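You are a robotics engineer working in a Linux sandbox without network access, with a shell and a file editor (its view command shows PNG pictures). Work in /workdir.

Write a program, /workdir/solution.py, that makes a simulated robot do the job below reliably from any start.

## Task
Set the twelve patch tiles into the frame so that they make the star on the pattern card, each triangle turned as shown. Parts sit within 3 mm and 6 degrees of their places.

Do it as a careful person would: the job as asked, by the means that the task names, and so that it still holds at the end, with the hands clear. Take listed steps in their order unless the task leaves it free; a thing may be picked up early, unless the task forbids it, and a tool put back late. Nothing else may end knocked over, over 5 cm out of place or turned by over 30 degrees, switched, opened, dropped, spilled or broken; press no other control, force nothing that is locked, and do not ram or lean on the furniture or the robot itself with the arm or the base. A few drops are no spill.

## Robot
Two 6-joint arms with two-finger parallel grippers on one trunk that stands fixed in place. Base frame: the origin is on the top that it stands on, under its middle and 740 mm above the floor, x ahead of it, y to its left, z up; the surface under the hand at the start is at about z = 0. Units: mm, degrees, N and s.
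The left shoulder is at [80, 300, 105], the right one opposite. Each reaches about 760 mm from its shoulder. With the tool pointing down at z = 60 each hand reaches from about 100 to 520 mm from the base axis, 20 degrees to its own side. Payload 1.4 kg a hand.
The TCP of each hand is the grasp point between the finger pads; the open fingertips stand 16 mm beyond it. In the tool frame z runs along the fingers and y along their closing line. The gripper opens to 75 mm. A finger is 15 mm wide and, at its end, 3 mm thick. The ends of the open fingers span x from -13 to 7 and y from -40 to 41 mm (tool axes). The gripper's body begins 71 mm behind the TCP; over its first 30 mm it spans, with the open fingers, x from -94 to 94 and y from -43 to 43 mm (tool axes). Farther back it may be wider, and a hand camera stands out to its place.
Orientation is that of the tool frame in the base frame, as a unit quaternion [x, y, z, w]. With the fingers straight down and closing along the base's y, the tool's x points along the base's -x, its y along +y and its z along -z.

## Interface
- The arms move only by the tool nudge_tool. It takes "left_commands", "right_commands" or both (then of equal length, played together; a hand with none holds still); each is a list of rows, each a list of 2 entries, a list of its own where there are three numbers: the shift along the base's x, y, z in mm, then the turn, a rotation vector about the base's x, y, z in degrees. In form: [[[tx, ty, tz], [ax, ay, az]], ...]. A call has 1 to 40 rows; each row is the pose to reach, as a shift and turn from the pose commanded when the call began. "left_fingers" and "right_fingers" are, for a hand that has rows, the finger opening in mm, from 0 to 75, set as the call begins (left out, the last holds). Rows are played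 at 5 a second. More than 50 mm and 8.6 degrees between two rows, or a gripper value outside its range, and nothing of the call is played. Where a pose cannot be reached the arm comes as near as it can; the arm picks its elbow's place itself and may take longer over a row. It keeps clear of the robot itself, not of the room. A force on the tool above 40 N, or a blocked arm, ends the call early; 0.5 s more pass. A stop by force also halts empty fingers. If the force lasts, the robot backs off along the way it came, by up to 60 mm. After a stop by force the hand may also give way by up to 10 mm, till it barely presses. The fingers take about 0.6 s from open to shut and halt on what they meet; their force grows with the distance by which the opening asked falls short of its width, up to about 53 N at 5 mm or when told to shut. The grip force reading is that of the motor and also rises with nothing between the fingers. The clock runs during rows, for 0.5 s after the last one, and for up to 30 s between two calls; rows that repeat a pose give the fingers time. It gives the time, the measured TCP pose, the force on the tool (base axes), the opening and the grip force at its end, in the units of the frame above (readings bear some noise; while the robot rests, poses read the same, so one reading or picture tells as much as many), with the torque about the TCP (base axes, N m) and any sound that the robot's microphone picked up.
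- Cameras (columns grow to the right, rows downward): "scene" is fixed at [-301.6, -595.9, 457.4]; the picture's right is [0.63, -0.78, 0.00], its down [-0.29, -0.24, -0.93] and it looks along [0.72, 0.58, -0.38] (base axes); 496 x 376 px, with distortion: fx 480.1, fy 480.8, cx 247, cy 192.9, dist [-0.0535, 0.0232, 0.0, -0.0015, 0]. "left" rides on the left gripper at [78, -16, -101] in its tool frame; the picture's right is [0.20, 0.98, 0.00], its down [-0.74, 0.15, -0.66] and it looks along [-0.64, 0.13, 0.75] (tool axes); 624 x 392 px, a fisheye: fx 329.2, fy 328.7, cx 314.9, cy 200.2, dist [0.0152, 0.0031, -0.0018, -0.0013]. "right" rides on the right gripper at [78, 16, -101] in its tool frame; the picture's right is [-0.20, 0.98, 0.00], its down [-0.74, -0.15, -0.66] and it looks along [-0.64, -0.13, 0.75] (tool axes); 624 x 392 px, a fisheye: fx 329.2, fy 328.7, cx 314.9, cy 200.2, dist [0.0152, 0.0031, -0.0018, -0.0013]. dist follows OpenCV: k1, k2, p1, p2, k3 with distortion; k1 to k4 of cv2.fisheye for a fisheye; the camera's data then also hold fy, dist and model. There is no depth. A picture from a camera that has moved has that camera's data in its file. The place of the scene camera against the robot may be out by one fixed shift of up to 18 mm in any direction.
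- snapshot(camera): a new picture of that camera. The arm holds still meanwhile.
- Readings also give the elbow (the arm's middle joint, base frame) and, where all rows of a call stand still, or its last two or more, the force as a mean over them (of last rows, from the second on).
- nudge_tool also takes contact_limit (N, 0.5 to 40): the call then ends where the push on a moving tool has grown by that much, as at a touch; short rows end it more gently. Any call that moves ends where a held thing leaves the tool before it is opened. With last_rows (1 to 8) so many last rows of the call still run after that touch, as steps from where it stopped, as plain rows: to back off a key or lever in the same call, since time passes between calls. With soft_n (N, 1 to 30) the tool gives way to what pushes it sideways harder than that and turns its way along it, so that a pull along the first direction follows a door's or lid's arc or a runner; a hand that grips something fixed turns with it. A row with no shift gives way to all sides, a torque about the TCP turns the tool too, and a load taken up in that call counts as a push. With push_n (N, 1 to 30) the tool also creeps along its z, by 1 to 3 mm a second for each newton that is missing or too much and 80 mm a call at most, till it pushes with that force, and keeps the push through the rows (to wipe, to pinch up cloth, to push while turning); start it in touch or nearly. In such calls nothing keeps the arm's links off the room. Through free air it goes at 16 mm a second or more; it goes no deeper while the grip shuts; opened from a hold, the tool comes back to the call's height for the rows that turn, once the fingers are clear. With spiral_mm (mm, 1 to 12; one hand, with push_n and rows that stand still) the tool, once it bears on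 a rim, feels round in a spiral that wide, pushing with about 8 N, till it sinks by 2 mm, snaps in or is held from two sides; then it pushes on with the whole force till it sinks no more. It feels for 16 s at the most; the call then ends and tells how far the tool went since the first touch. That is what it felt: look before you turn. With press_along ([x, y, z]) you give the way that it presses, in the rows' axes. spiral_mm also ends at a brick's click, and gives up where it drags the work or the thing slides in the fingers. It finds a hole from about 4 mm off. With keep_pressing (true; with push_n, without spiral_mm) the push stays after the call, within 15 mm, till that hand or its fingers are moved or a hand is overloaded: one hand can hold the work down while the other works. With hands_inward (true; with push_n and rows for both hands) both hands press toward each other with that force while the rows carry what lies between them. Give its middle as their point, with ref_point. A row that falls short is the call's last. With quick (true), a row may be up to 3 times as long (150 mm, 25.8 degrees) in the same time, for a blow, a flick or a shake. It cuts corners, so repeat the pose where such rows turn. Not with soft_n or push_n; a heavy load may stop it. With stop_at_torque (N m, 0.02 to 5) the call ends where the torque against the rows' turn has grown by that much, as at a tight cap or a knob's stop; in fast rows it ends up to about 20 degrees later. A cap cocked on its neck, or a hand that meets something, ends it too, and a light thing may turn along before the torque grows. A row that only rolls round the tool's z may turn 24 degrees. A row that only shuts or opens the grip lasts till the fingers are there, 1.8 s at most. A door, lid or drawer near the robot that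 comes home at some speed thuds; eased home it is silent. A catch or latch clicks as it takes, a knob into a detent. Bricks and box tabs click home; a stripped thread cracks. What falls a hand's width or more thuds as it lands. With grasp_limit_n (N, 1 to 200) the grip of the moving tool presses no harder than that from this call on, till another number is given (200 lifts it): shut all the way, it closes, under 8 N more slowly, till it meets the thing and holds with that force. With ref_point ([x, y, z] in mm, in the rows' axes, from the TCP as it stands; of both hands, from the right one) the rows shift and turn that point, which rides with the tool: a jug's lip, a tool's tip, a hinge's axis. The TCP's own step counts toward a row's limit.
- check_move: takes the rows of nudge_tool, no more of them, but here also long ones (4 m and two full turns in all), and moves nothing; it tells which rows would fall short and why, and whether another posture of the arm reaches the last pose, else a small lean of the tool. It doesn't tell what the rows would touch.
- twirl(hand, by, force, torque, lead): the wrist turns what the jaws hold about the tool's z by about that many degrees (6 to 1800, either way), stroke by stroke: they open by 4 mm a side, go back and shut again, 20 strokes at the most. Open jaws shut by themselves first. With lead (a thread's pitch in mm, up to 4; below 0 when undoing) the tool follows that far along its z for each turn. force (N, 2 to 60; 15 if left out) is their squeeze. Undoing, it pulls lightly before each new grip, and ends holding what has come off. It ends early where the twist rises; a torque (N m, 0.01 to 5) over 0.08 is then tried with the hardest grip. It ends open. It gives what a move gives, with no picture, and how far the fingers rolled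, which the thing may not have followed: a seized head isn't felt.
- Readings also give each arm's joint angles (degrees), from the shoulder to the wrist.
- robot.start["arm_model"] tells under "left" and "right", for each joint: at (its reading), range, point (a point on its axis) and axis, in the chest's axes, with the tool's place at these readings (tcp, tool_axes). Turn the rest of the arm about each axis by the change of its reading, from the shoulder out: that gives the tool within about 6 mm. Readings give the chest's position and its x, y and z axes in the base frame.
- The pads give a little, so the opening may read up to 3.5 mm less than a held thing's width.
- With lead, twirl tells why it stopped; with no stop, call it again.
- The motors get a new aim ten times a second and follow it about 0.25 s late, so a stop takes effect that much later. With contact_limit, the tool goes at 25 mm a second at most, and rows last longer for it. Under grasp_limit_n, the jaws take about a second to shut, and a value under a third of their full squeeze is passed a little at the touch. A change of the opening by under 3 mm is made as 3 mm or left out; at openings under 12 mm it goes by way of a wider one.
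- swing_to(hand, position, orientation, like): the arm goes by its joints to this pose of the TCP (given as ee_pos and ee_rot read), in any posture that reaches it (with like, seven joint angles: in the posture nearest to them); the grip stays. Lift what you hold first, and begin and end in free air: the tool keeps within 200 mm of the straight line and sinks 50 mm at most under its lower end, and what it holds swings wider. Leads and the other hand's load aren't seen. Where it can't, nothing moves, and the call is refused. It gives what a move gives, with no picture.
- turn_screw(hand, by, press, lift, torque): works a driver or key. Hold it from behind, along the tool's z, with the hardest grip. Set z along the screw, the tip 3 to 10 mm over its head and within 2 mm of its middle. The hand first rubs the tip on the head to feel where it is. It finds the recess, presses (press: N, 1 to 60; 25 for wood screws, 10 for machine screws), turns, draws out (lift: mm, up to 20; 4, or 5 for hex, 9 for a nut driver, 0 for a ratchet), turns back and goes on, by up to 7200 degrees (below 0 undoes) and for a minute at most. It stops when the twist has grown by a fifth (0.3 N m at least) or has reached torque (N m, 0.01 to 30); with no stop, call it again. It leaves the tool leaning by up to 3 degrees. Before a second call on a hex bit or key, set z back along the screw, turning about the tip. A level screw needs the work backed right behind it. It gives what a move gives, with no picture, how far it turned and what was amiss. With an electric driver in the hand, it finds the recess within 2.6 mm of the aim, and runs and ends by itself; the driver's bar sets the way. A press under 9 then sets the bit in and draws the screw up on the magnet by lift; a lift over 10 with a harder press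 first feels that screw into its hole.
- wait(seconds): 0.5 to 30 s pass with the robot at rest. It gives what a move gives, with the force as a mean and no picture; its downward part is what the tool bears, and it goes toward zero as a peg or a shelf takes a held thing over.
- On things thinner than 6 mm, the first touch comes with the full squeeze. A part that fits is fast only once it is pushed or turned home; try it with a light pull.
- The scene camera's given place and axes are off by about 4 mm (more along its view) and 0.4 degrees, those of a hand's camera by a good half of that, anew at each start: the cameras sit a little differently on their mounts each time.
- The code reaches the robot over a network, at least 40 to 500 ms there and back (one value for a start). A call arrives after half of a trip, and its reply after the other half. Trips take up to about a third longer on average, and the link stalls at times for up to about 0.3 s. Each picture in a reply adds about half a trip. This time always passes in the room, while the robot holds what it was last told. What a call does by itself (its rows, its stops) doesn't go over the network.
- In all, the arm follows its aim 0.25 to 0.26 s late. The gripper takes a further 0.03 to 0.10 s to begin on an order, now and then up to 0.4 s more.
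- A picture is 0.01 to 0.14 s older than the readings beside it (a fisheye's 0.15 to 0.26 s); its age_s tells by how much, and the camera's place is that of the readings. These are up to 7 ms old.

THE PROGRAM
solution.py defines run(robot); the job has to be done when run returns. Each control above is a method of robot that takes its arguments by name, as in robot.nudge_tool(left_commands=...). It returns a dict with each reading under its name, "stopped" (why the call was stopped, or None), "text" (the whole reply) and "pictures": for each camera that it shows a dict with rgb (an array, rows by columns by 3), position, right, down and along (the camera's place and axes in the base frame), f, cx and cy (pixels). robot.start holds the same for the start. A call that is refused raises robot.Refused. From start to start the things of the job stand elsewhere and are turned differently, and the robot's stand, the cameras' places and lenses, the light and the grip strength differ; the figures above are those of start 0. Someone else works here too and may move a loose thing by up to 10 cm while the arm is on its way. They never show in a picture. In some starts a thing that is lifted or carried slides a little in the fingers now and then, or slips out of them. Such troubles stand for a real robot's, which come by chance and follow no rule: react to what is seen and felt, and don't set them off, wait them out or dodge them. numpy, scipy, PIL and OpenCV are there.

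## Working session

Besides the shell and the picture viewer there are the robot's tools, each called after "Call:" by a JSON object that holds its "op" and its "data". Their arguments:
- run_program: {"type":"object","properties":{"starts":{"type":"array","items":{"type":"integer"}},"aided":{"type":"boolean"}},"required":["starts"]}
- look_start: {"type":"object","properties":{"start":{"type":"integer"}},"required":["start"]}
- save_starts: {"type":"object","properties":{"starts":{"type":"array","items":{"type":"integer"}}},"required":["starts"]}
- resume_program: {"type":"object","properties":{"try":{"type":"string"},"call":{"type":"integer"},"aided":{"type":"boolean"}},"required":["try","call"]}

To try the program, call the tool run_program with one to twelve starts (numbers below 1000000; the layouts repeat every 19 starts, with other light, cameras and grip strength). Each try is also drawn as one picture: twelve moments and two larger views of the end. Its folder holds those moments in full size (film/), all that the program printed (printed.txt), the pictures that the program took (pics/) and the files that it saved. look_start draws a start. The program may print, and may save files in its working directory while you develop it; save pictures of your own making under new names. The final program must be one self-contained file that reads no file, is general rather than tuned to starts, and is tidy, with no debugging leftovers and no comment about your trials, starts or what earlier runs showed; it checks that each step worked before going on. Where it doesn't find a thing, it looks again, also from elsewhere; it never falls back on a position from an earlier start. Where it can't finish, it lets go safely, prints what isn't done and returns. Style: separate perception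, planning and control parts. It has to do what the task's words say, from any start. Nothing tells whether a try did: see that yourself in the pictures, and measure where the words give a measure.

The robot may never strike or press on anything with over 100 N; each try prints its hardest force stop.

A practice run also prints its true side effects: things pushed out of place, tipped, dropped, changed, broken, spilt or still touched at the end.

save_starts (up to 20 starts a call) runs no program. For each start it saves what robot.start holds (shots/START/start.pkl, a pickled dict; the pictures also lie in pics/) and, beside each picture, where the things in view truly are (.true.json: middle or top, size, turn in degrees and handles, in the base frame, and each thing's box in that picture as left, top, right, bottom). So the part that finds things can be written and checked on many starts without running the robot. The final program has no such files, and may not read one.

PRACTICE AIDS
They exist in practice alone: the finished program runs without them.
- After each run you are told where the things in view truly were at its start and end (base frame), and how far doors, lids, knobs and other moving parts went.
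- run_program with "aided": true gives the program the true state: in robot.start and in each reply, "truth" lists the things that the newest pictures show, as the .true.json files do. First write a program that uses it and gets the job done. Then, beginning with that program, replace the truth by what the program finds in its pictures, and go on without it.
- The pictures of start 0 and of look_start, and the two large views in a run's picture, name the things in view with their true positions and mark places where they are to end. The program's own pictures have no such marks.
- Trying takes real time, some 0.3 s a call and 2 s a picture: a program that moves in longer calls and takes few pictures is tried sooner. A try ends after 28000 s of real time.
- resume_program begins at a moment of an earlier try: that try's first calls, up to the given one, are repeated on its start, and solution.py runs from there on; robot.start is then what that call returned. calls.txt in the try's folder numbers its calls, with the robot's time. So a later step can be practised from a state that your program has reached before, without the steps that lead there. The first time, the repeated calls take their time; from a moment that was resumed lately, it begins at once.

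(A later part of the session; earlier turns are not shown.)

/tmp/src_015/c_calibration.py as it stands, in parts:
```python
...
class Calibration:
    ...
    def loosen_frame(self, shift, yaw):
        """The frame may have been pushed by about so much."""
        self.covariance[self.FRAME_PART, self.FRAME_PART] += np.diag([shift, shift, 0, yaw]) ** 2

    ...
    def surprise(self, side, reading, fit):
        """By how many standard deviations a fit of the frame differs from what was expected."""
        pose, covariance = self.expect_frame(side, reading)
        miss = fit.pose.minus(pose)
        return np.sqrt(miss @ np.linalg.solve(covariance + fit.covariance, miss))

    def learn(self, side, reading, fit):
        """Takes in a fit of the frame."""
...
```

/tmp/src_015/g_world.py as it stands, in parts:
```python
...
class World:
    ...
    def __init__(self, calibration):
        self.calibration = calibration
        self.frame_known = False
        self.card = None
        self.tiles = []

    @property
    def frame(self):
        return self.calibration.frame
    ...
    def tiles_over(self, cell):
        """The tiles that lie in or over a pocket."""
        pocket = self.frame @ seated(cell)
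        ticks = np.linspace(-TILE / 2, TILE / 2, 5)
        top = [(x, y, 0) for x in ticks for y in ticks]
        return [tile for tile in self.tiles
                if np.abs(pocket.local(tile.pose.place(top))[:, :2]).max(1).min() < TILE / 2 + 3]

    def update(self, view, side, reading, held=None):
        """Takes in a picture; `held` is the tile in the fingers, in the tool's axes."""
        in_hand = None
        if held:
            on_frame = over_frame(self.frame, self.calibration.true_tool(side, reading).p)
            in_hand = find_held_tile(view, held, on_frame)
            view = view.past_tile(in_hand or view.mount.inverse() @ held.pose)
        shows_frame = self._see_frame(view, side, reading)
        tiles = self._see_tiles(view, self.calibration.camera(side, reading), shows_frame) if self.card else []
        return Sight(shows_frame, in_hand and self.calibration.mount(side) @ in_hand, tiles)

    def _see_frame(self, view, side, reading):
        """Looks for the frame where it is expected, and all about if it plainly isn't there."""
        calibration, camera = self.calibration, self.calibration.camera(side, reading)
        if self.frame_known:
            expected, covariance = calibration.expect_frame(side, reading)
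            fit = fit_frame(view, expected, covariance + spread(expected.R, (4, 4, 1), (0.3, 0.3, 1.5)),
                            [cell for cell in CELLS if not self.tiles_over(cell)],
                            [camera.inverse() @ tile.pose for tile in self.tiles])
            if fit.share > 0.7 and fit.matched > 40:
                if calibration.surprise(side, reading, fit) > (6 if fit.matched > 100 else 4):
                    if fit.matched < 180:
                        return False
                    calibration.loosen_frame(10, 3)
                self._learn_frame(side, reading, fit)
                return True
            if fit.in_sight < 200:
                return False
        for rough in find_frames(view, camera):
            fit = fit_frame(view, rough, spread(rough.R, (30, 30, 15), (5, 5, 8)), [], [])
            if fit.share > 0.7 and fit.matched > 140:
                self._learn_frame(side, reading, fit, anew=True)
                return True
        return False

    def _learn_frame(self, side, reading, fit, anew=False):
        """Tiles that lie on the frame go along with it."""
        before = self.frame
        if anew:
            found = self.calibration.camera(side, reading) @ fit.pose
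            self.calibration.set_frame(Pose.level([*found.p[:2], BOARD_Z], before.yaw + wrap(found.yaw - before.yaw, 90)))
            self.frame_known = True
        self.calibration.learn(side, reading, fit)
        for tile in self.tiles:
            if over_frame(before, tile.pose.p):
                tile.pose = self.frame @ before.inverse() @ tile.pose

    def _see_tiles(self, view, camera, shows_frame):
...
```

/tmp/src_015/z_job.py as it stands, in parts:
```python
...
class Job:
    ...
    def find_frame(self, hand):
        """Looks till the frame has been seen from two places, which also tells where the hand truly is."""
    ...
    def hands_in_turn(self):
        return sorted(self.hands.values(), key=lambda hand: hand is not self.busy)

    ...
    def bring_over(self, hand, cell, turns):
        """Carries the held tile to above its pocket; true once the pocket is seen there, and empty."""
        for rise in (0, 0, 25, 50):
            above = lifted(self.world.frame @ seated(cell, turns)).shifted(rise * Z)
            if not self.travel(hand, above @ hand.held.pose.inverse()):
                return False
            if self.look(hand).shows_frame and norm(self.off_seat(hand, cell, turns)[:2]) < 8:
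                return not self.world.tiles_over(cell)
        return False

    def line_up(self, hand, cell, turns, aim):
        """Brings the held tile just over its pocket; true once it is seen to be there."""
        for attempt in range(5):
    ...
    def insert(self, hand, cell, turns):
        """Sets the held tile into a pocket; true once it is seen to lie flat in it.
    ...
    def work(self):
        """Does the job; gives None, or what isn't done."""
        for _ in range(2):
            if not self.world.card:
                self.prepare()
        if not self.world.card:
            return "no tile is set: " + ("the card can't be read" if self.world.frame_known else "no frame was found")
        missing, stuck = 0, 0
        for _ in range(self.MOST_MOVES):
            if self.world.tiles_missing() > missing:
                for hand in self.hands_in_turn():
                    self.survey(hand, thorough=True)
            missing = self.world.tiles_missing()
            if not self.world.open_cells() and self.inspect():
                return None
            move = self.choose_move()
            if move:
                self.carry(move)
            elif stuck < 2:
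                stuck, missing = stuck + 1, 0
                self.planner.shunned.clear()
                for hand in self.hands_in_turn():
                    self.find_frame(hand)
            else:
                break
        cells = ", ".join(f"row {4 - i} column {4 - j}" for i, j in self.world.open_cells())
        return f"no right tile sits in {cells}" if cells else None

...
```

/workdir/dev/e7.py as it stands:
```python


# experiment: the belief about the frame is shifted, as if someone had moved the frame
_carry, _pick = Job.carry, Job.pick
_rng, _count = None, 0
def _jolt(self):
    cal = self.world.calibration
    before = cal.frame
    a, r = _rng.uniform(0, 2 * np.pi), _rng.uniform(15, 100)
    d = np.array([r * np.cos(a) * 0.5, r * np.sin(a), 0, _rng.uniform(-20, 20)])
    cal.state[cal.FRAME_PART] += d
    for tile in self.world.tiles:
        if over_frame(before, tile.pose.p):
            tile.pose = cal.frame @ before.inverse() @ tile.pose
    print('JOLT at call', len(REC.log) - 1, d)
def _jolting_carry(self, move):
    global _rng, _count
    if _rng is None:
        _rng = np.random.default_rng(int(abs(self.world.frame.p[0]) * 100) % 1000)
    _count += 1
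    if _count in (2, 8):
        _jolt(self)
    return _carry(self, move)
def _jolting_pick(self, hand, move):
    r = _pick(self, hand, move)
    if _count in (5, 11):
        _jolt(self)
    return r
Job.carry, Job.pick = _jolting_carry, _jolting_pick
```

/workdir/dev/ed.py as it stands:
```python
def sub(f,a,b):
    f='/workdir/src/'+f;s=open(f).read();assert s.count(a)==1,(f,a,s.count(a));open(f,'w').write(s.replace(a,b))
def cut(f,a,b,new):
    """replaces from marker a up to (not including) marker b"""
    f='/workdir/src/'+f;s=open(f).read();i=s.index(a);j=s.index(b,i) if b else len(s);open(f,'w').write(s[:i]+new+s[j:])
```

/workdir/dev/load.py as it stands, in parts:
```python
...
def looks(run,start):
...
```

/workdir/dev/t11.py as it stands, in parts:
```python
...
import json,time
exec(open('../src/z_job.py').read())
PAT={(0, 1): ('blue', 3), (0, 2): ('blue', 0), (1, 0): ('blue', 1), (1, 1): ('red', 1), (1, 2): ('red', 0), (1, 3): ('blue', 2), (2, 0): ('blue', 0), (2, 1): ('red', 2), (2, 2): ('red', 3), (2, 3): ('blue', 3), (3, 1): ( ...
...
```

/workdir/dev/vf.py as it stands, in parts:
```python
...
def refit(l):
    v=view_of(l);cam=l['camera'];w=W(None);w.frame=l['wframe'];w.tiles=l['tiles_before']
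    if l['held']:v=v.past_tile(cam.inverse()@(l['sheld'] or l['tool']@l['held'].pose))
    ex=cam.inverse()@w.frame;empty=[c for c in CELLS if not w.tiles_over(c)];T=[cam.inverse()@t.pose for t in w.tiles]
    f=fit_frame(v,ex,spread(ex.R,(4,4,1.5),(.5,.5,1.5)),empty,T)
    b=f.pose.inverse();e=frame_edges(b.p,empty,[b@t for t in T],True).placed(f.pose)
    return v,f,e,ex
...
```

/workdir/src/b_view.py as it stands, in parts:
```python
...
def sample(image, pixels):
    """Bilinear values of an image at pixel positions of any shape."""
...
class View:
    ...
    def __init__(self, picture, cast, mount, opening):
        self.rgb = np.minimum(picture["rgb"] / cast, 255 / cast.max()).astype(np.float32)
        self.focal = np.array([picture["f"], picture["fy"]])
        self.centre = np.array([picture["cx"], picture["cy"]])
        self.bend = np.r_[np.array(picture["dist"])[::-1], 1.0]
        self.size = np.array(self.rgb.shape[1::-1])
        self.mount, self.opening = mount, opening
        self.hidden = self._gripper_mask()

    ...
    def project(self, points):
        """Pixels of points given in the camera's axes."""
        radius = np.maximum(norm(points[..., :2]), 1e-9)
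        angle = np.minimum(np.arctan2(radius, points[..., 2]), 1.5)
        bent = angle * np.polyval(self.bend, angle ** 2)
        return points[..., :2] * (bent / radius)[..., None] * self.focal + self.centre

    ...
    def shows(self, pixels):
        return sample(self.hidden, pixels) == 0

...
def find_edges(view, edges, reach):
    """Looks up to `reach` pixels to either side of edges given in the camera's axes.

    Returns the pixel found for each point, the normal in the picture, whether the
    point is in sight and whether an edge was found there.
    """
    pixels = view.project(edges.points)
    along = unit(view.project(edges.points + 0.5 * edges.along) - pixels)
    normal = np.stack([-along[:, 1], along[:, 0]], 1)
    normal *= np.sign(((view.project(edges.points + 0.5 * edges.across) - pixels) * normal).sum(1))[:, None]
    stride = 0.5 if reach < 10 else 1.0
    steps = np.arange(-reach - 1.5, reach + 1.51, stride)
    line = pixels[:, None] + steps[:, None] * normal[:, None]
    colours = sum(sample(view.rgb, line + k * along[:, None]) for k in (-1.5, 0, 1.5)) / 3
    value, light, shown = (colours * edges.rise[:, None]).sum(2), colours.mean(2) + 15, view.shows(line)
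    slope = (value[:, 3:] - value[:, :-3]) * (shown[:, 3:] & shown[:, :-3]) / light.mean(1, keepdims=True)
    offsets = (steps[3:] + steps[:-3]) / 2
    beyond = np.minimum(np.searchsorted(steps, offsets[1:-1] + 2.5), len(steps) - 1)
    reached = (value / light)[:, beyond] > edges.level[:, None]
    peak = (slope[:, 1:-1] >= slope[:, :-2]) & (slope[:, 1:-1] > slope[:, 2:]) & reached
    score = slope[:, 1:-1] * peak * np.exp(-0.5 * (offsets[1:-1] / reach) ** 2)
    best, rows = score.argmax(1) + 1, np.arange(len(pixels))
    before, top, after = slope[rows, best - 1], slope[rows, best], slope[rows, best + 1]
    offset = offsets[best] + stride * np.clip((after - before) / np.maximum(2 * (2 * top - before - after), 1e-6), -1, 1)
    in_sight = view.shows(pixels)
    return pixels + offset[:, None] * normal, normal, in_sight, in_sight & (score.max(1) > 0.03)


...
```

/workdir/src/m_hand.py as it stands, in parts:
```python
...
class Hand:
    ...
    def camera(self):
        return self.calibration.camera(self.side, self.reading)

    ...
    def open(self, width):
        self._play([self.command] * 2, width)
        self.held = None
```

```bash
cd /workdir && sed -n '/^ 103 MOVE/,/^ 211 MOVE/p' /tmp/trace_21_9.txt | cut -c1-175
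```

```text
 103 MOVE right blue [ 444.7 -283.3   26.3] yaw 5 tilt 20.5 None -> (2, 0) 0 pitch 25
 105     look r 130_right [ 435.7 -285.9   83.9] frame False 38/40 seen 1 known 12 open 8  F [-3.4  0.1  0. ]
 107     look r 133_right [ 438.8 -285.2   36.6] frame False 23/23 seen 1 known 12 open 8  F [0.5 0.3 0.7]
 108     shut 42.7
 109   pick True
 111     look r 137_right [294.3 -81.   81.5] frame False 26/122 seen 4 known 11 open 10 held[-5.8 -0.  10.6] rel[-0.2 -0.7 37.8 -0.4 -0.2  0.8] F [1.1 1.2 1.4]
 113     look r 140_right [294.4 -80.7  78.7] frame False 25/101 seen 4 known 11 open 10 held[-5.7  0.  10.6] rel[-0.2 -0.4 35.  -0.3 -0.3 -0. ] F [ 1.4 -0.5  0. ]
 115     look r 142_right [295.9 -79.7 101.4] frame False 18/94 seen 5 known 11 open 11 held[-5.7  0.1 10.5] rel[ 1.1  0.8 57.7 -0.1 -0.1 -0.4] F [0.6 0.6 0.7]
 117     look r 144_right [295.  -81.1 129.4] frame False 26/134 seen 4 known 11 open 11 held[-5.6  0.1 10.5] rel[ 0.3 -0.5 85.6  0.2  0.3  0. ] F [ 0.4  0.2 -1.6]
 117   insert False
 117   lay_down
 122     look r 150_right [ 443.4 -290.9   74.6] frame False 7/23 seen 1 known 12 open 11  F [-2.3  0.9 -1.3]
 124 MOVE left red [320.6   5.4  36.7] yaw -91 tilt 0.4 None -> (2, 2) 3 pitch 0
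 126     look l 155_left [320.8   6.8  78.9] frame False 37/286 seen 2 known 12 open 11  F [-4.4  5.2 -1.9]
 128     look l 157_left [319.4   6.9  44.5] frame False 35/267 seen 2 known 12 open 11  F [-2.4  1.9 -0.3]
 129     shut 42.8
 130   pick True
 132     look l 161_left [320.8  38.2  78.1] frame False 143/338 136/164 seen 1 known 11 open 11 held[-2.9  0.4  6.7] rel[-2.5 -1.8 34.9  0.1  0.2 -0.5] F [ 1.8 -2.7  0.7]
 134     look l 163_left [325.1  41.7  78.7] frame True 139/341 142/170 seen 1 known 11 open 10 held[-3.1  0.3  7. ] rel[  4.8 -26.6  35.4   0.8  -0.2  -8.9] F [-3.3  2.2 -1.3
 136     look l 166_left [321.4  10.  102.4] frame True 325/336 s2.5 seen 0 known 11 open 10 held[-3.1 -0.1  5.8] rel[ 3.2  1.4 60.4 -2.7 -0.1 -0.2] F [-1.8  2.3 -1.2]
 138     look l 168_left [317.8   8.3  55.2] frame True 309/312 s0.7 seen 1 known 11 open 10 held[-3.   0.2  6.4] rel[-0.  -0.2 12.5  2.4  0.3  0.3] F [ 0.2 -0.2  1.3]
 140     look l 170_left [317.5   8.4  53.3] frame True 308/310 s1.8 seen 1 known 11 open 10 held[-2.9  0.2  6.4] rel[-0.6 -0.6 10.6  0.5 -0.1  0.3] F [ 2.3 -3.1 -0.2]
 142     look l 172_left [317.5  10.   43.9] frame True 291/294 s0.9 seen 1 known 11 open 10 held[-3.   0.2  6.5] rel[-0.8  0.6  1.1  0.1  0.2 -0. ] F [ 2.8 -3.8  4.1]
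 142   insert True
 145     look l 175_left [317.4  10.6  71.7] frame True 312/340 s0.6 seen 2 known 12 open 9  F [-0.1 -0.3 -0.6]
 147 MOVE right blue [ 274.2 -151.9   37.1] yaw 98 tilt 0.9 None -> (3, 1) 2 pitch 0
 149     look r 180_right [ 275.  -151.7   80. ] frame True 106/106 s0.8 seen 1 known 11 open 9  F [-1.5 -0.5 -0.9]
 149   sight_tile False
 149   pick False
 149   survey
 151     look r 183_right [140.6 -75.9 114.8] frame True 366/389 s1.5 seen 1 known 11 open 9  F [-1.  -2.5 -2.3]
 153     look r 185_right [278.3 -37.1 115.6] frame True 352/369 s1.1 seen 4 known 12 open 8  F [-1.3 -3.3  0. ]
 153   survey
 154 MOVE right blue [ 446.8 -287.4   24.9] yaw 5 tilt 18.5 None -> (2, 0) 0 pitch 25
 156     look r 189_right [ 434.9 -289.8   80.9] frame False 24/46 seen 1 known 12 open 8  F [ 0.3 -0.5  0.7]
 158     look r 191_right [ 442.8 -287.7   35.8] frame False 0/29 seen 1 known 12 open 8  F [-0.3  0.3  1.5]
 159     shut 42.8
 160   pick True
 162     look r 195_right [ 315.1 -141.9   82.5] frame False 39/121 seen 4 known 11 open 11 held[-2.8  0.1 10.3] rel[-0.7 -0.4 37.8 -0.9  0.5  1. ] F [1.4 0.8 0.1]
 164     look r 197_right [ 315.6 -141.8   79.2] frame False 26/68 seen 4 known 11 open 11 held[-2.8  0.1 10.4] rel[-0.1 -0.3 34.5 -0.5 -0.1 -0.3] F [1.7 2.2 0.3]
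 166     look r 199_right [ 315.  -142.4  103. ] frame False 29/78 seen 5 known 11 open 11 held[-2.8  0.2 10.4] rel[-0.8 -0.7 58.3 -0.3  0.1 -0.1] F [-0.5  0.8 -2. ]
 168     look r 202_right [ 317.1 -140.6  130.3] frame False 92/93 s24.9 seen 4 known 11 open 11 held[-2.9  0.2 10.6] rel[ 1.6  1.  85.5  0.2 -0.2 -0.4] F [-0.9 -0.1 -2.6]
 168   insert False
 168   lay_down
 173     look r 207_right [ 443.7 -284.6   72.1] frame False 21/40 seen 1 known 12 open 11  F [-1.6  0.  -0.8]
 174 MOVE right blue [378.4 -55.8  37.8] yaw 179 tilt 0.5 None -> (3, 1) 2 pitch 0
 176     look r 210_right [378.1 -57.1  79. ] frame False 139/260 117/117 seen 2 known 12 open 11  F [-2.  -3.1  0.4]
 178     look r 213_right [375.8 -57.7  45.7] frame False 106/193 seen 2 known 12 open 11  F [1.9 1.1 0.4]
 180     shut 43.0
 181   pick True
 183     look r 218_right [380.5 -84.4  76.6] frame False 150/284 seen 2 known 11 open 12 held[-1.7  0.   6.1] rel[-1.3 -2.6 34.   0.8  0.3 -0.7] F [1.9 2.2 0.4]
 185     look r 220_right [383.1 -81.6  78.2] frame False 130/248 97/97 seen 2 known 11 open 12 held[-1.8 -0.   6.3] rel[ 1.5  0.1 35.5  0.  -0.7  0.1] F [0.1 0.4 0.8]
 187     look r 222_right [381.4 -80.2 101.6] frame False 158/289 135/151 seen 3 known 11 open 12 held[-2.3 -0.   7. ] rel[-0.2  2.1 58.1  1.  -0.5  0.6] F [1.2 0.1 0.9]
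 189     look r 224_right [384.1 -79.8 128.8] frame True 328/329 s24.9 seen 3 known 11 open 10 held[-2.2  0.   6.7] rel[  7.  -22.7  85.5   0.9  -0.6   1.6] F [-3.3 -3.  -1.7]
 189   insert False
 189   lay_down
 194     look r 230_right [375.8 -59.3  75. ] frame True 313/357 s1.0 seen 2 known 12 open 10  F [4.8 4.2 1.4]
 195 MOVE right blue [376.8 -55.1  40.6] yaw 179 tilt 9.9 None -> (3, 1) 2 pitch 10
 197     look r 233_right [367.  -46.5  80.1] frame True 162/162 s1.5 seen 3 known 12 open 10  F [-4.1 -4.4 -1.7]
 199     look r 235_right [370.9 -54.2  47.8] frame True 110/115 s0.7 seen 5 known 12 open 9  F [0.3 0.1 0.7]
 200     shut 43.2
 201   pick True
 203     look r 240_right [369.8 -56.1  77.5] frame True 188/188 s0.7 seen 3 known 11 open 9 held[-5.3 -0.2  7.9] rel[-0.6 -1.2 34.1 -0.7 -0.4 -0.3] F [1.4 1.3 0.7]
 205     look r 242_right [371.  -54.6  57.9] frame True 186/188 s0.9 seen 2 known 11 open 9 held[-5.2 -0.2  7.9] rel[ 0.5  0.4 14.4 -0.3 -0.1  0. ] F [0.9 1.2 1.1]
 207     look r 244_right [370.9 -54.9  43.4] frame True 141/147 s0.9 seen 3 known 11 open 9 held[-5.2 -0.2  7.9] rel[ 0.2  0.1  0.  -0.1  0.2 -0.1] F [0.3 1.1 3. ]
 207   insert True
 210     look r 247_right [369.8 -55.9  71.2] frame True 199/219 s0.8 seen 4 known 12 open 8  F [-0.7  0.3 -1.4]
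 211 MOVE right blue [ 447.  -284.3   25.2] yaw 5 tilt 18.5 None -> (2, 0) 0 pitch 25
```

```bash
cd /workdir && cat /tmp/trace_1[2345]_*.txt /tmp/trace_20_*.txt | grep 'frame False' | python3 -c "
import sys,re,collections
n=0
for l in sys.stdin:
    m=re.search(r'frame False (\d+)/(\d+)',l)
    if not m:continue
    a,b=map(int,m.groups());n+=1
    if b>55 or 'held' in l:print(l[5:150].rstrip())
print(n)" | head -50
```

```text
    look l 230_left [456.8 237.4  32.6] frame False 43/57 s8.9 seen 2 known 12 open 4  F [-0.9 -0.3  0.1]
    look l 301_left [ 262.5 -100.8   55.4] frame False 38/39 seen 7 known 11 open 1 held[-5.9  0.3  9.1] rel[-1.1 -0.7 13.1 -0.7  0.  -0.8] F [0.
    look l 303_left [ 262.4 -101.    53.7] frame False 39/40 seen 7 known 11 open 1 held[-5.7  0.1  8.7] rel[-1.2 -0.5 11.8 -0.2  0.1  0.1] F [-0
    look l 305_left [ 263.5 -100.1   52.8] frame False 38/42 seen 7 known 11 open 1 held[-5.5 -0.   8.3] rel[-0.2  0.8 11.2 -0.1  0.2 -0.1] F [-1
    look l 307_left [ 264.8 -101.3   42.9] frame False 32/32 seen 7 known 11 open 1 held[-5.4 -0.   8.2] rel[ 1.1 -0.4  1.4  0.1  0.4  0. ] F [-0
    look l 002_left [248.4 149.9 125.4] frame False 141/224 140/195 31/170 0/55 seen 0 known 0 open   F [ 1.9 -1.9  0.6]
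    look r 273_right [ 200.4 -214.1   79.4] frame False 68/102 seen 5 known 12 open 3  F [0.3 1.1 0.6]
    look r 058_right [439.1  -3.1  75.1] frame False 170/246 59/125 68/95 75/106 39/165 seen 3 known 12 open 11  F [-3.8 -3.7 -1.8]
    look r 071_right [379.3 -64.   79.1] frame False 167/241 8/33 13/67 seen 3 known 11 open 11 held[-3.1  1.1  8. ] rel[ 0.3  0.9 35.2 -0.6  0.8
    look r 074_right [378.5 -66.   78.5] frame False 152/239 9/32 14/49 seen 3 known 11 open 11 held[-3.2  1.1  8.1] rel[-0.3 -1.1 34.7 -0.  -0.5
    look r 079_right [379.8 -64.   56.4] frame False 140/217 8/106 seen 1 known 11 open 11 held[-3.   1.2  7.7] rel[ 0.2  0.8 12.9 -0.3  0.8  0.1
    look r 081_right [378.6 -64.7  53.4] frame False 145/208 8/52 0/18 seen 2 known 11 open 11 held[-2.7  1.2  7.3] rel[-1.2  0.1 10.4 -0.  -0.6
    look r 086_right [379.6 -66.2  43.2] frame False 131/200 seen 2 known 11 open 11 held[-3.3  1.   7.5] rel[ 0.1 -0.3  0.2 -0.  -0.6  0. ] F [
    look r 105_right [386.2 -10.6  44.1] frame False 187/274 seen 2 known 11 open 10 held[-4.2  0.8  8.9] rel[-0.3 -0.1 -0.4  0.4 -0.3  0.4] F [3
476
```

```bash
cd /workdir && grep -l 'frame False 170/246\|frame False 141/224\|frame False 38/39 seen 7' /tmp/trace_1*_*.txt; python3 - <<'EOF'
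import glob,re,numpy as np
for f in sorted(glob.glob('/tmp/trace_1[1235]_*.txt')+glob.glob('/tmp/trace_20_*.txt')):
    S={'l':[],'r':[]}
    for l in open(f):
        m=re.search(r'look (\w) .*frame \w+ (\d+)/(\d+)',l)
        if m and int(m[3])>100:S[m[1]].append(int(m[2])/int(m[3]))
    o=[np.percentile(v,[0,10,50]).round(2) for v in S.values()]
    if min(x[0] for x in o)<.8:print(f,*o)
EOF
```

```text
/tmp/trace_13_32.txt
/tmp/trace_14_0.txt
/tmp/trace_11_10.txt [0.62 0.84 0.97] [0.86 0.89 0.95]
/tmp/trace_11_13.txt [0.82 0.9  0.95] [0.66 0.89 0.98]
/tmp/trace_11_14.txt [0.87 0.91 0.98] [0.75 0.82 0.92]
/tmp/trace_11_9.txt [0.79 0.86 0.97] [0.86 0.9  0.96]
/tmp/trace_12_13.txt [0.75 0.83 0.94] [0.83 0.88 0.97]
/tmp/trace_12_15.txt [0.65 0.92 0.97] [0.84 0.9  0.96]
/tmp/trace_12_16.txt [0.82 0.92 0.97] [0.74 0.84 0.91]
/tmp/trace_12_17.txt [0.79 0.9  0.97] [0.87 0.89 0.93]
/tmp/trace_12_19.txt [0.78 0.89 0.98] [0.88 0.9  0.95]
/tmp/trace_13_21.txt [0.67 0.88 0.98] [0.88 0.91 0.95]
/tmp/trace_13_32.txt [0.62 0.83 0.92] [0.78 0.84 0.93]
/tmp/trace_13_34.txt [0.9  0.93 0.97] [0.79 0.85 0.94]
/tmp/trace_15_26.txt [0.77 0.87 0.95] [0.73 0.81 0.91]
/tmp/trace_15_27.txt [0.77 0.89 0.99] [0.9  0.92 0.96]
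/tmp/trace_15_28.txt [0.9  0.92 0.97] [0.67 0.86 0.95]
/tmp/trace_15_29.txt [0.78 0.86 0.92] [0.84 0.9  0.98]
/tmp/trace_20_126.txt [0.79 0.9  0.98] [0.85 0.89 0.96]
/tmp/trace_20_132.txt [0.9  0.93 1.  ] [0.76 0.9  0.94]
/tmp/trace_20_136.txt [0.85 0.89 0.98] [0.49 0.89 0.95]
/tmp/trace_20_143.txt [0.78 0.85 0.92] [0.86 0.91 0.97]
/tmp/trace_20_171.txt [0.8  0.91 0.99] [0.61 0.67 0.81]
/tmp/trace_20_29.txt [0.78 0.82 0.91] [0.81 0.88 0.94]
```

```bash
cd /workdir && export OMP_NUM_THREADS=1 OPENBLAS_NUM_THREADS=1; grep 'look r' /tmp/trace_20_171.txt | cut -c1-150 | head -44; grep 'look r' /tmp/trace_20_136.txt | cut -c1-150 | head -3; cat dev/vf.py
```

```text
  19     look r 025_right [ 260.1 -148.8  120.2] frame True 340/555 201/214 seen 4 known 10 open 12  F [2.4 1.6 0.4]
  21     look r 027_right [ 317.2 -140.1  127.5] frame True 311/385 s1.2 seen 2 known 10 open 12  F [-3.4 -1.7 -1.1]
  23     look r 030_right [ 285.9 -215.1  115. ] frame True 63/65 s1.7 seen 3 known 11 open 12  F [1.1 1.2 0.7]
  25     look r 032_right [ 300.2 -261.   114.5] frame True 290/374 s2.0 seen 3 known 11 open 12  F [2.7 0.6 0.2]
  27     look r 035_right [ 344.5 -248.7  115. ] frame True 44/44 s1.1 seen 5 known 12 open 12  F [-0.4  0.6 -0.2]
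  30     look r 039_right [ 305.5 -300.    79. ] frame False 0/0 seen 4 known 12 open 12  F [ 1.4 -0.4 -0.1]
  32     look r 041_right [ 310.3 -317.8   35.1] frame False 0/0 seen 2 known 12 open 12  F [-0.1  1.1  1.3]
  37     look r 048_right [438.8  -6.4  77.8] frame True 188/215 s1.7 seen 2 known 11 open 12 held[-4.6  0.8  9.2] rel[ 2.  -1.3 33.9 -0.3 -0.2 -0.8] 
  39     look r 050_right [436.2  -6.6  54.3] frame True 179/192 s1.5 seen 2 known 11 open 12 held[-4.1  0.8  8.6] rel[-1.3 -1.4 10.9 -0.1  0.6 -0.3] 
  41     look r 052_right [437.2  -5.8  55.2] frame True 171/197 s1.8 seen 2 known 11 open 12 held[-4.2  0.8  8.9] rel[ 0.  -0.6 11.4 -0.1  0.2  0.1] 
  43     look r 055_right [436.8  -4.4  44.3] frame True 132/168 s1.2 seen 2 known 11 open 12 held[-4.1  0.8  8.7] rel[-0.4  0.4  0.9  0.2 -0.1  0.3] 
  46     look r 058_right [439.1  -3.1  75.1] frame False 170/246 59/125 68/95 75/106 39/165 seen 3 known 12 open 11  F [-3.8 -3.7 -1.8]
  49     look r 062_right [ 466.6 -257.4   77.7] frame True 67/67 s0.5 seen 3 known 12 open 11  F [ 2.5 -0.4 -0.1]
  51     look r 065_right [ 472.6 -255.7   35. ] frame False 31/31 seen 3 known 12 open 11  F [-4.8 -0.1 -1.1]
  56     look r 071_right [379.3 -64.   79.1] frame False 167/241 8/33 13/67 seen 3 known 11 open 11 held[-3.1  1.1  8. ] rel[ 0.3  0.9 35.2 -0.6  0.8
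  58     look r 074_right [378.5 -66.   78.5] frame False 152/239 9/32 14/49 seen 3 known 11 open 11 held[-3.2  1.1  8.1] rel[-0.3 -1.1 34.7 -0.  -0.5
  60     look r 076_right [379.  -64.7 103.9] frame True 229/268 s2.7 seen 4 known 11 open 11 held[-3.1  1.1  7.8] rel[-0.3 -0.  60.5 -0.4 -0.9 -0.4] 
  62     look r 079_right [379.8 -64.   56.4] frame False 140/217 8/106 seen 1 known 11 open 11 held[-3.   1.2  7.7] rel[ 0.2  0.8 12.9 -0.3  0.8  0.1
  64     look r 081_right [378.6 -64.7  53.4] frame False 145/208 8/52 0/18 seen 2 known 11 open 11 held[-2.7  1.2  7.3] rel[-1.2  0.1 10.4 -0.  -0.6 
  66     look r 083_right [380.3 -66.2  55.8] frame True 155/215 s1.8 seen 2 known 11 open 11 held[-2.9  1.1  7.4] rel[ 0.5 -0.1 13.   0.2  0.6  0.2] 
  68     look r 086_right [379.6 -66.2  43.2] frame False 131/200 seen 2 known 11 open 11 held[-3.3  1.   7.5] rel[ 0.1 -0.3  0.2 -0.  -0.6  0. ] F [ 
  71     look r 089_right [380.6 -67.4  74.1] frame True 203/277 s2.0 seen 3 known 12 open 10  F [-2.6 -1.5 -0.8]
  74     look r 093_right [ 490.6 -328.7   78.5] frame False 0/0 seen 2 known 12 open 10  F [-3.7  0.2 -1.3]
  76     look r 095_right [ 496.2 -329.2   33.3] frame False 0/0 seen 1 known 12 open 10  F [ 0.3 -0.8 -0.1]
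  80     look r 100_right [385.7 -11.9  78.3] frame True 257/306 s1.2 seen 1 known 11 open 10 held[-4.3  0.8  8.6] rel[-0.1 -0.8 34.5  4.6 -0.6  0.1] 
  82     look r 102_right [387.5 -10.7  57.9] frame True 259/306 s1.5 seen 2 known 11 open 10 held[-3.7  0.8  8.3] rel[ 0.9 -0.7 13.9 -0.7  0.1  0.2] 
  84     look r 105_right [386.2 -10.6  44.1] frame False 187/274 seen 2 known 11 open 10 held[-4.2  0.8  8.9] rel[-0.3 -0.1 -0.4  0.4 -0.3  0.4] F [3
  87     look r 108_right [385.7 -10.7  72.3] frame True 290/359 s0.9 seen 3 known 12 open 9  F [-0.8 -0.8 -0.5]
  90     look r 112_right [ 389.7 -353.4   77.5] frame False 0/0 seen 2 known 12 open 9  F [2.4 0.3 0.7]
  92     look r 114_right [ 385.  -355.3   34.2] frame False 0/0 seen 1 known 12 open 9  F [-0.1  0.1  1.2]
  97     look r 120_right [325.3 -66.1  76.7] frame True 283/318 s1.9 seen 3 known 11 open 9 held[-2.3  0.8  5.8] rel[-0.7  0.8 34.7 -0.5  0.1 -0.1] F
  99     look r 122_right [325.2 -67.   54.8] frame True 220/258 s0.9 seen 3 known 11 open 9 held[-1.9  0.9  5.5] rel[-0.8 -0.4 13.1  0.  -0.3  0.1] F
 101     look r 124_right [326.7 -66.8  42. ] frame True 208/234 s1.3 seen 2 known 11 open 9 held[-1.7  0.9  5.3] rel[ 0.9 -0.2  0.5  0.4 -0.1  0. ] F
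 104     look r 127_right [327.6 -67.4  72. ] frame True 304/356 s0.7 seen 4 known 12 open 8  F [-0.4 -0.5  0.1]
 107     look r 131_right [ 437.4 -169.7   79.9] frame True 155/174 s1.9 seen 2 known 12 open 8  F [-2.6 -1.7 -1. ]
 109     look r 133_right [ 437.  -172.4   32.6] frame True 86/115 s1.6 seen 1 known 12 open 8  F [0.3 0.9 0.4]
 113     look r 138_right [325.9  -5.   78.9] frame True 275/291 s1.2 seen 3 known 11 open 8 held[-1.8  0.5  7.1] rel[ 0.6  1.8 35.5  0.1 -0.3 -0.2] F
 115     look r 140_right [324.6  -6.3  54.7] frame True 207/246 s1.5 seen 4 known 11 open 8 held[-1.4  0.4  6.5] rel[-0.6 -0.2 11.9 -0.1 -0.1 -0.3] F
 117     look r 143_right [324.9  -6.2  42.8] frame True 185/214 s0.2 seen 4 known 11 open 8 held[-2.1  0.3  7.6] rel[-0.2  0.6 -1.1  0.2 -0.1  0. ] F
 120     look r 146_right [324.9  -7.5  73.3] frame True 261/320 s0.9 seen 5 known 12 open 7  F [-4.3 -5.3 -2.1]
 123     look r 150_right [ 209.1 -314.6   78.1] frame False 31/31 seen 1 known 12 open 7  F [1.7 0.9 1.4]
 125     look r 152_right [ 206.7 -314.8   34.1] frame False 0/0 seen 1 known 12 open 7  F [0.  0.6 0.6]
 130     look r 158_right [262.9  -4.3  78.2] frame True 264/331 s2.5 seen 3 known 11 open 7 held[-2.7  0.1  6.6] rel[ 0.6 -0.1 35.4 -0.8 -0.1 -0.3] F
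 132     look r 160_right [260.3  -3.   53.9] frame True 218/306 s3.6 seen 1 known 11 open 7 held[-2.4  0.4  6.3] rel[-1.   1.  11.4 -0.4  0.2 -0.2] F
  19     look r 025_right [ 256.2 -147.7  125.5] frame True 242/497 184/187 seen 2 known 8 open 12  F [1.7 1.  1.1]
  21     look r 028_right [ 320.2 -139.6  124.7] frame True 442/475 s0.4 seen 1 known 8 open 12  F [-0.1 -0.6  1. ]
  23     look r 030_right [ 286.4 -216.1  114.6] frame True 275/284 s3.2 seen 3 known 10 open 12  F [-1.9 -1.8 -0.9]
"""vf.py RUN/START/PIC ... : draws the frame fit"""
import sys;sys.path.insert(0,'/workdir/dev')
from load import *
class W(World):
    frame=None
def refit(l):
    v=view_of(l);cam=l['camera'];w=W(None);w.frame=l['wframe'];w.tiles=l['tiles_before']
    if l['held']:v=v.past_tile(cam.inverse()@(l['sheld'] or l['tool']@l['held'].pose))
    ex=cam.inverse()@w.frame;empty=[c for c in CELLS if not w.tiles_over(c)];T=[cam.inverse()@t.pose for t in w.tiles]
    f=fit_frame(v,ex,spread(ex.R,(4,4,1.5),(.5,.5,1.5)),empty,T)
    b=f.pose.inverse();e=frame_edges(b.p,empty,[b@t for t in T],True).placed(f.pose)
    return v,f,e,ex
if __name__=='__main__':
  ims=[];C={}
  for a in sys.argv[1:]:
    r,s,n=a.split('/');L=C.setdefault((r,s),None) or looks(r,s);C[r,s]=L
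    l=[l for l in L if int(l['name'].split('/')[1].split('_')[0])==int(n)][0]
    v,f,e,ex=refit(l);im=bgr(v,1.5);t,nrm,ins,found=find_edges(v,e,2);px=v.project(e.points);ok=found&(np.abs(((px-t)*nrm).sum(1))<1)
    dots(im,px[ins&~ok],(0,0,255),1.5,20);dots(im,px[ins&ok],(0,255,0),1.5,20)
    print(a,f.matched,f.in_sight,f.pose.minus(ex),np.sqrt(np.diag(f.covariance)));cv2.putText(im,a,(5,20),0,.6,(0,255,0),2);ims.append(im)
  mont(ims,2,'/tmp/m.png')
```

```bash
cd /workdir && export OMP_NUM_THREADS=1 OPENBLAS_NUM_THREADS=1; python3 dev/vf.py 20/171/58 20/171/74 20/171/79 20/171/25
```

```text
20/171/58 192 246 [ 0.35  0.28 -0.08  0.16  0.14  0.22] [0.16 0.14 0.16 0.09 0.08 0.05]
20/171/74 155 239 [0.19 0.61 0.89 0.01 0.01 0.08] [0.12 0.12 0.19 0.11 0.1  0.06]
20/171/79 140 216 [ 0.08 -0.23  1.08  0.18 -0.2  -0.06] [0.12 0.11 0.16 0.1  0.09 0.06]
20/171/25 340 555 [ 0.78 -1.52  2.85  0.2   0.04  0.05] [0.2  0.12 0.27 0.1  0.1  0.07]
```

View /tmp/m.png

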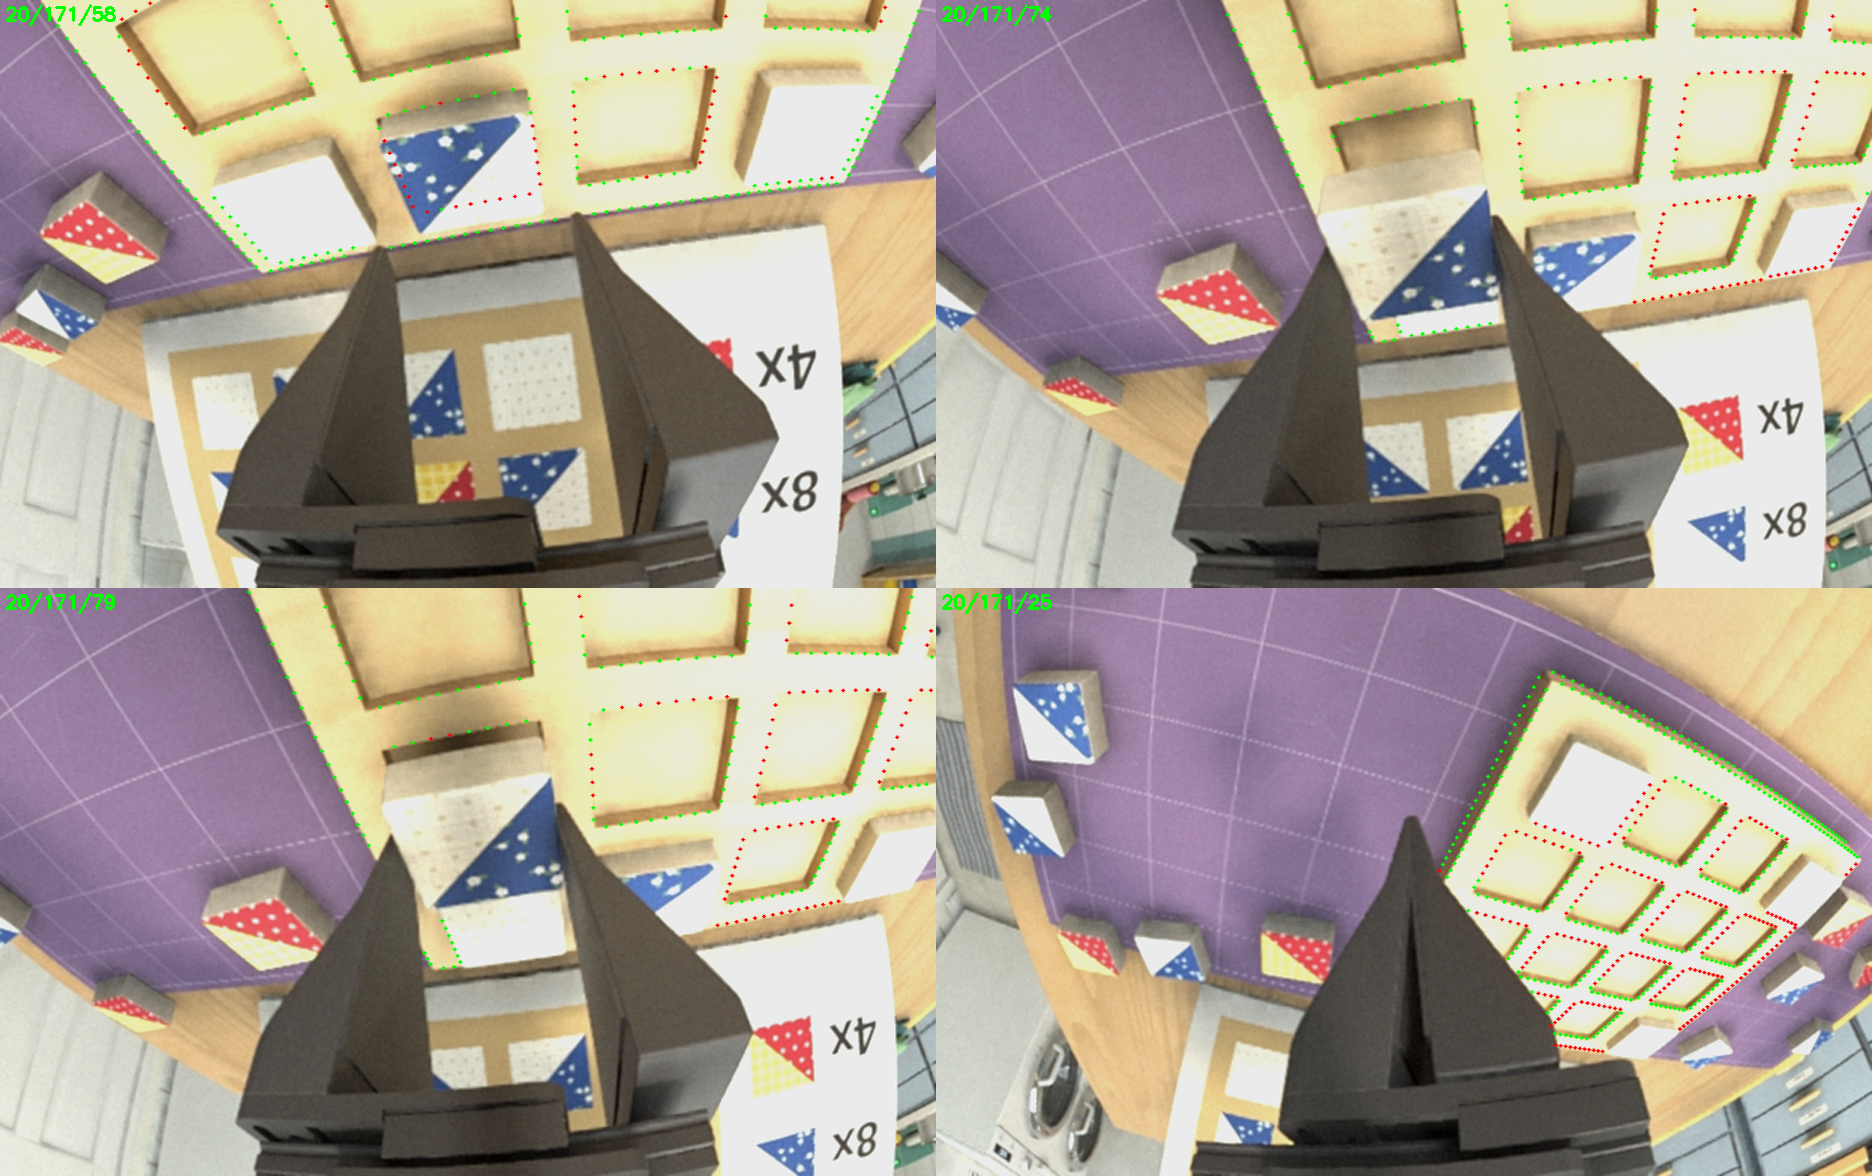

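```bash
cd /workdir && export OMP_NUM_THREADS=1 OPENBLAS_NUM_THREADS=1; cat > dev/t44.py <<'EOF'
import sys;sys.path.insert(0,'/workdir/dev')
from vf import *
for r,s,side in((20,171,'right'),(20,126,'left'),(15,26,'right'),(13,32,'left')):
    G=[];F=[]
    for l in [l for l in looks(r,s) if l['side']==side and l['wframe'] is not None][1:50:2]:
        v,f,e,ex=refit(l)
        if f.in_sight<100:continue
        t,nrm,ins,found=find_edges(v,e,2);px=v.project(e.points);raw=cv2.imread(l['file'])[...,::-1].astype(np.float32)
        G.append(sample(raw,px)[ins]);F.append(found[ins])
    G=np.vstack(G);F=np.concatenate(F);print(r,s,side)
    for c in(0,1):
        b=[0,150,200,220,230,240,245,250,253,256];print('  ch',c,*['%d:%.2f(%d)'%(b[i],F[m].mean(),m.sum()) for i in range(len(b)-1) if (m:=(G[:,c]>=b[i])&(G[:,c]<b[i+1])).any()])
EOF
python3 dev/t44.py
```

```text
20 171 right
  ch 0 0:0.96(353) 150:0.99(841) 200:0.99(855) 220:0.99(356) 230:0.99(406) 240:0.99(229) 245:0.95(350) 250:0.75(437) 253:0.65(1366)
  ch 1 0:0.97(753) 150:0.99(1870) 200:0.94(726) 220:0.86(347) 230:0.81(341) 240:0.82(175) 245:0.75(206) 250:0.58(237) 253:0.49(538)
20 126 left
  ch 0 0:0.99(447) 150:0.99(1609) 200:0.99(549) 220:0.99(222) 230:0.98(215) 240:0.95(169) 245:0.90(200) 250:0.92(116) 253:0.75(178)
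  ch 1 0:1.00(835) 150:0.99(1878) 200:0.96(384) 220:0.87(214) 230:0.89(188) 240:0.88(96) 245:0.82(62) 250:1.00(25) 253:1.00(23)
15 26 right
  ch 0 0:0.96(1064) 150:0.96(2666) 200:0.85(702) 220:0.78(272) 230:0.63(155) 240:0.85(41) 245:0.55(31) 250:1.00(12) 253:0.60(20)
  ch 1 0:0.96(2171) 150:0.92(2245) 200:0.70(386) 220:0.79(78) 230:0.92(59) 240:0.85(13) 245:1.00(6) 250:1.00(4) 253:1.00(1)
13 32 left
  ch 0 0:0.99(329) 150:0.97(1453) 200:0.91(307) 220:0.93(177) 230:0.69(202) 240:0.81(36) 245:0.76(29) 250:0.86(7) 253:1.00(6)
  ch 1 0:0.98(750) 150:0.95(1310) 200:0.83(234) 220:0.74(159) 230:0.92(63) 240:1.00(18) 245:1.00(9) 250:1.00(2) 253:1.00(1)
```

```bash
cd /workdir && export OMP_NUM_THREADS=1 OPENBLAS_NUM_THREADS=1 && PYTHONPATH=dev python3 - <<'EOF'
from ed import *
f='b_view.py'
sub(f,'''        self.focal = np.array''','''        self.glare = (picture["rgb"].max(2) > 245).astype(np.uint8)
        self.focal = np.array''')
sub(f,'''    in_sight = view.shows(pixels)
    return pixels + offset[:, None] * normal, normal, in_sight, in_sight & (score.max(1) > 0.03)
''','''    found = view.shows(pixels) & (score.max(1) > 0.03)
    in_sight = found | view.shows(pixels) & (sample(view.glare, pixels) == 0)
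    return pixels + offset[:, None] * normal, normal, in_sight, found
''')
sub(f,'''    point is in sight and whether an edge was found there.
''','''    point is in sight, which one lost in glare is not, and whether an edge was found there.
''')
f='g_world.py'
sub(f,'''        self.frame_known = False
        self.card = None''','''        self.frame_known = False
        self.frame_amiss = False    # the last picture shows that the frame isn't where it was
        self.card = None''')
sub(f,'''        tiles = self._see_tiles(view, self.calibration.camera(side, reading), shows_frame) if self.card else []
''','''        tiles = []
        if self.card and not self.frame_amiss:
            tiles = self._see_tiles(view, self.calibration.camera(side, reading), shows_frame)
''')
cut(f,'''            if fit.share > 0.7 and fit.matched > 40:''','''        for rough in find_frames''','''            sound = fit.share > 0.7 and fit.matched > 40
            elsewhere = sound and calibration.surprise(side, reading, fit) > (6 if fit.matched > 100 else 4)
            if sound and (not elsewhere or fit.matched > 180):
                if elsewhere:
                    calibration.loosen_frame(10, 3)
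                self._learn_frame(side, reading, fit)
                return True
            self.frame_amiss = fit.in_sight > 60 and (elsewhere or fit.share < 0.6)
            if sound or fit.in_sight < 200:
                return False
''')
sub(f,'''        self.calibration.learn(side, reading, fit)
''','''        self.calibration.learn(side, reading, fit)
        self.frame_amiss = False
''')
f='z_job.py'
sub(f,'''                return not self.world.tiles_over(cell)
        return False
''','''                return not self.world.tiles_over(cell)
            if self.world.frame_amiss:
                self.find_frame(hand)
        return False
''')
sub(f,'''        for _ in range(self.MOST_MOVES):
''','''        for _ in range(self.MOST_MOVES):
            if self.world.frame_amiss:
                self.find_frame(self.hands_in_turn()[0])
''')
EOF
sed -n '/def _see_frame/,/def _see_tiles/p' src/g_world.py; dev/build.sh src/z_job.py dev/e7.py; python3 dev/vf.py 20/171/58 20/171/74 20/171/79 20/171/25;  python3 dev/smoke.py 20 171 60 2>&1 | tail -3 | cut -c1-200
```

```text
    def _see_frame(self, view, side, reading):
        """Looks for the frame where it is expected, and all about if it plainly isn't there."""
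        calibration, camera = self.calibration, self.calibration.camera(side, reading)
        if self.frame_known:
            expected, covariance = calibration.expect_frame(side, reading)
            fit = fit_frame(view, expected, covariance + spread(expected.R, (4, 4, 1), (0.3, 0.3, 1.5)),
                            [cell for cell in CELLS if not self.tiles_over(cell)],
                            [camera.inverse() @ tile.pose for tile in self.tiles])
            sound = fit.share > 0.7 and fit.matched > 40
            elsewhere = sound and calibration.surprise(side, reading, fit) > (6 if fit.matched > 100 else 4)
            if sound and (not elsewhere or fit.matched > 180):
                if elsewhere:
                    calibration.loosen_frame(10, 3)
                self._learn_frame(side, reading, fit)
                return True
            self.frame_amiss = fit.in_sight > 60 and (elsewhere or fit.share < 0.6)
            if sound or fit.in_sight < 200:
                return False
        for rough in find_frames(view, camera):
            fit = fit_frame(view, rough, spread(rough.R, (30, 30, 15), (5, 5, 8)), [], [])
            if fit.share > 0.7 and fit.matched > 140:
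                self._learn_frame(side, reading, fit, anew=True)
                return True
        return False

    def _learn_frame(self, side, reading, fit, anew=False):
        """Tiles that lie on the frame go along with it."""
        before = self.frame
        if anew:
            found = self.calibration.camera(side, reading) @ fit.pose
            self.calibration.set_frame(Pose.level([*found.p[:2], BOARD_Z], before.yaw + wrap(found.yaw - before.yaw, 90)))
            self.frame_known = True
        self.calibration.learn(side, reading, fit)
        self.frame_amiss = False
        for tile in self.tiles:
            if over_frame(before, tile.pose.p):
                tile.pose = self.frame @ before.inverse() @ tile.pose

    def _see_tiles(self, view, camera, shows_frame):
1665 solution.py
20/171/58 192 225 [ 0.35  0.28 -0.08  0.16  0.14  0.22] [0.16 0.14 0.16 0.09 0.08 0.05]
20/171/74 155 173 [0.19 0.61 0.89 0.01 0.01 0.08] [0.12 0.12 0.19 0.11 0.1  0.06]
20/171/79 140 155 [ 0.08 -0.23  1.08  0.18 -0.2  -0.06] [0.12 0.11 0.16 0.1  0.09 0.06]
20/171/25 340 426 [ 0.78 -1.52  2.85  0.2   0.04  0.05] [0.2  0.12 0.27 0.1  0.1  0.07]
  16     look l 021_left [268.1 420.  115.8] frame False 0/0 seen 3 known 6 open 12  F [1.3 1.9 0.7]
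  19     look r 025_right [ 255.1 -143.8  123.3] frame True 340/428 s1.8 seen 4 known 10 open 12  F [2.4 1.6 0.4]
DIVERGED at 21 snapshot nudge_tool
```

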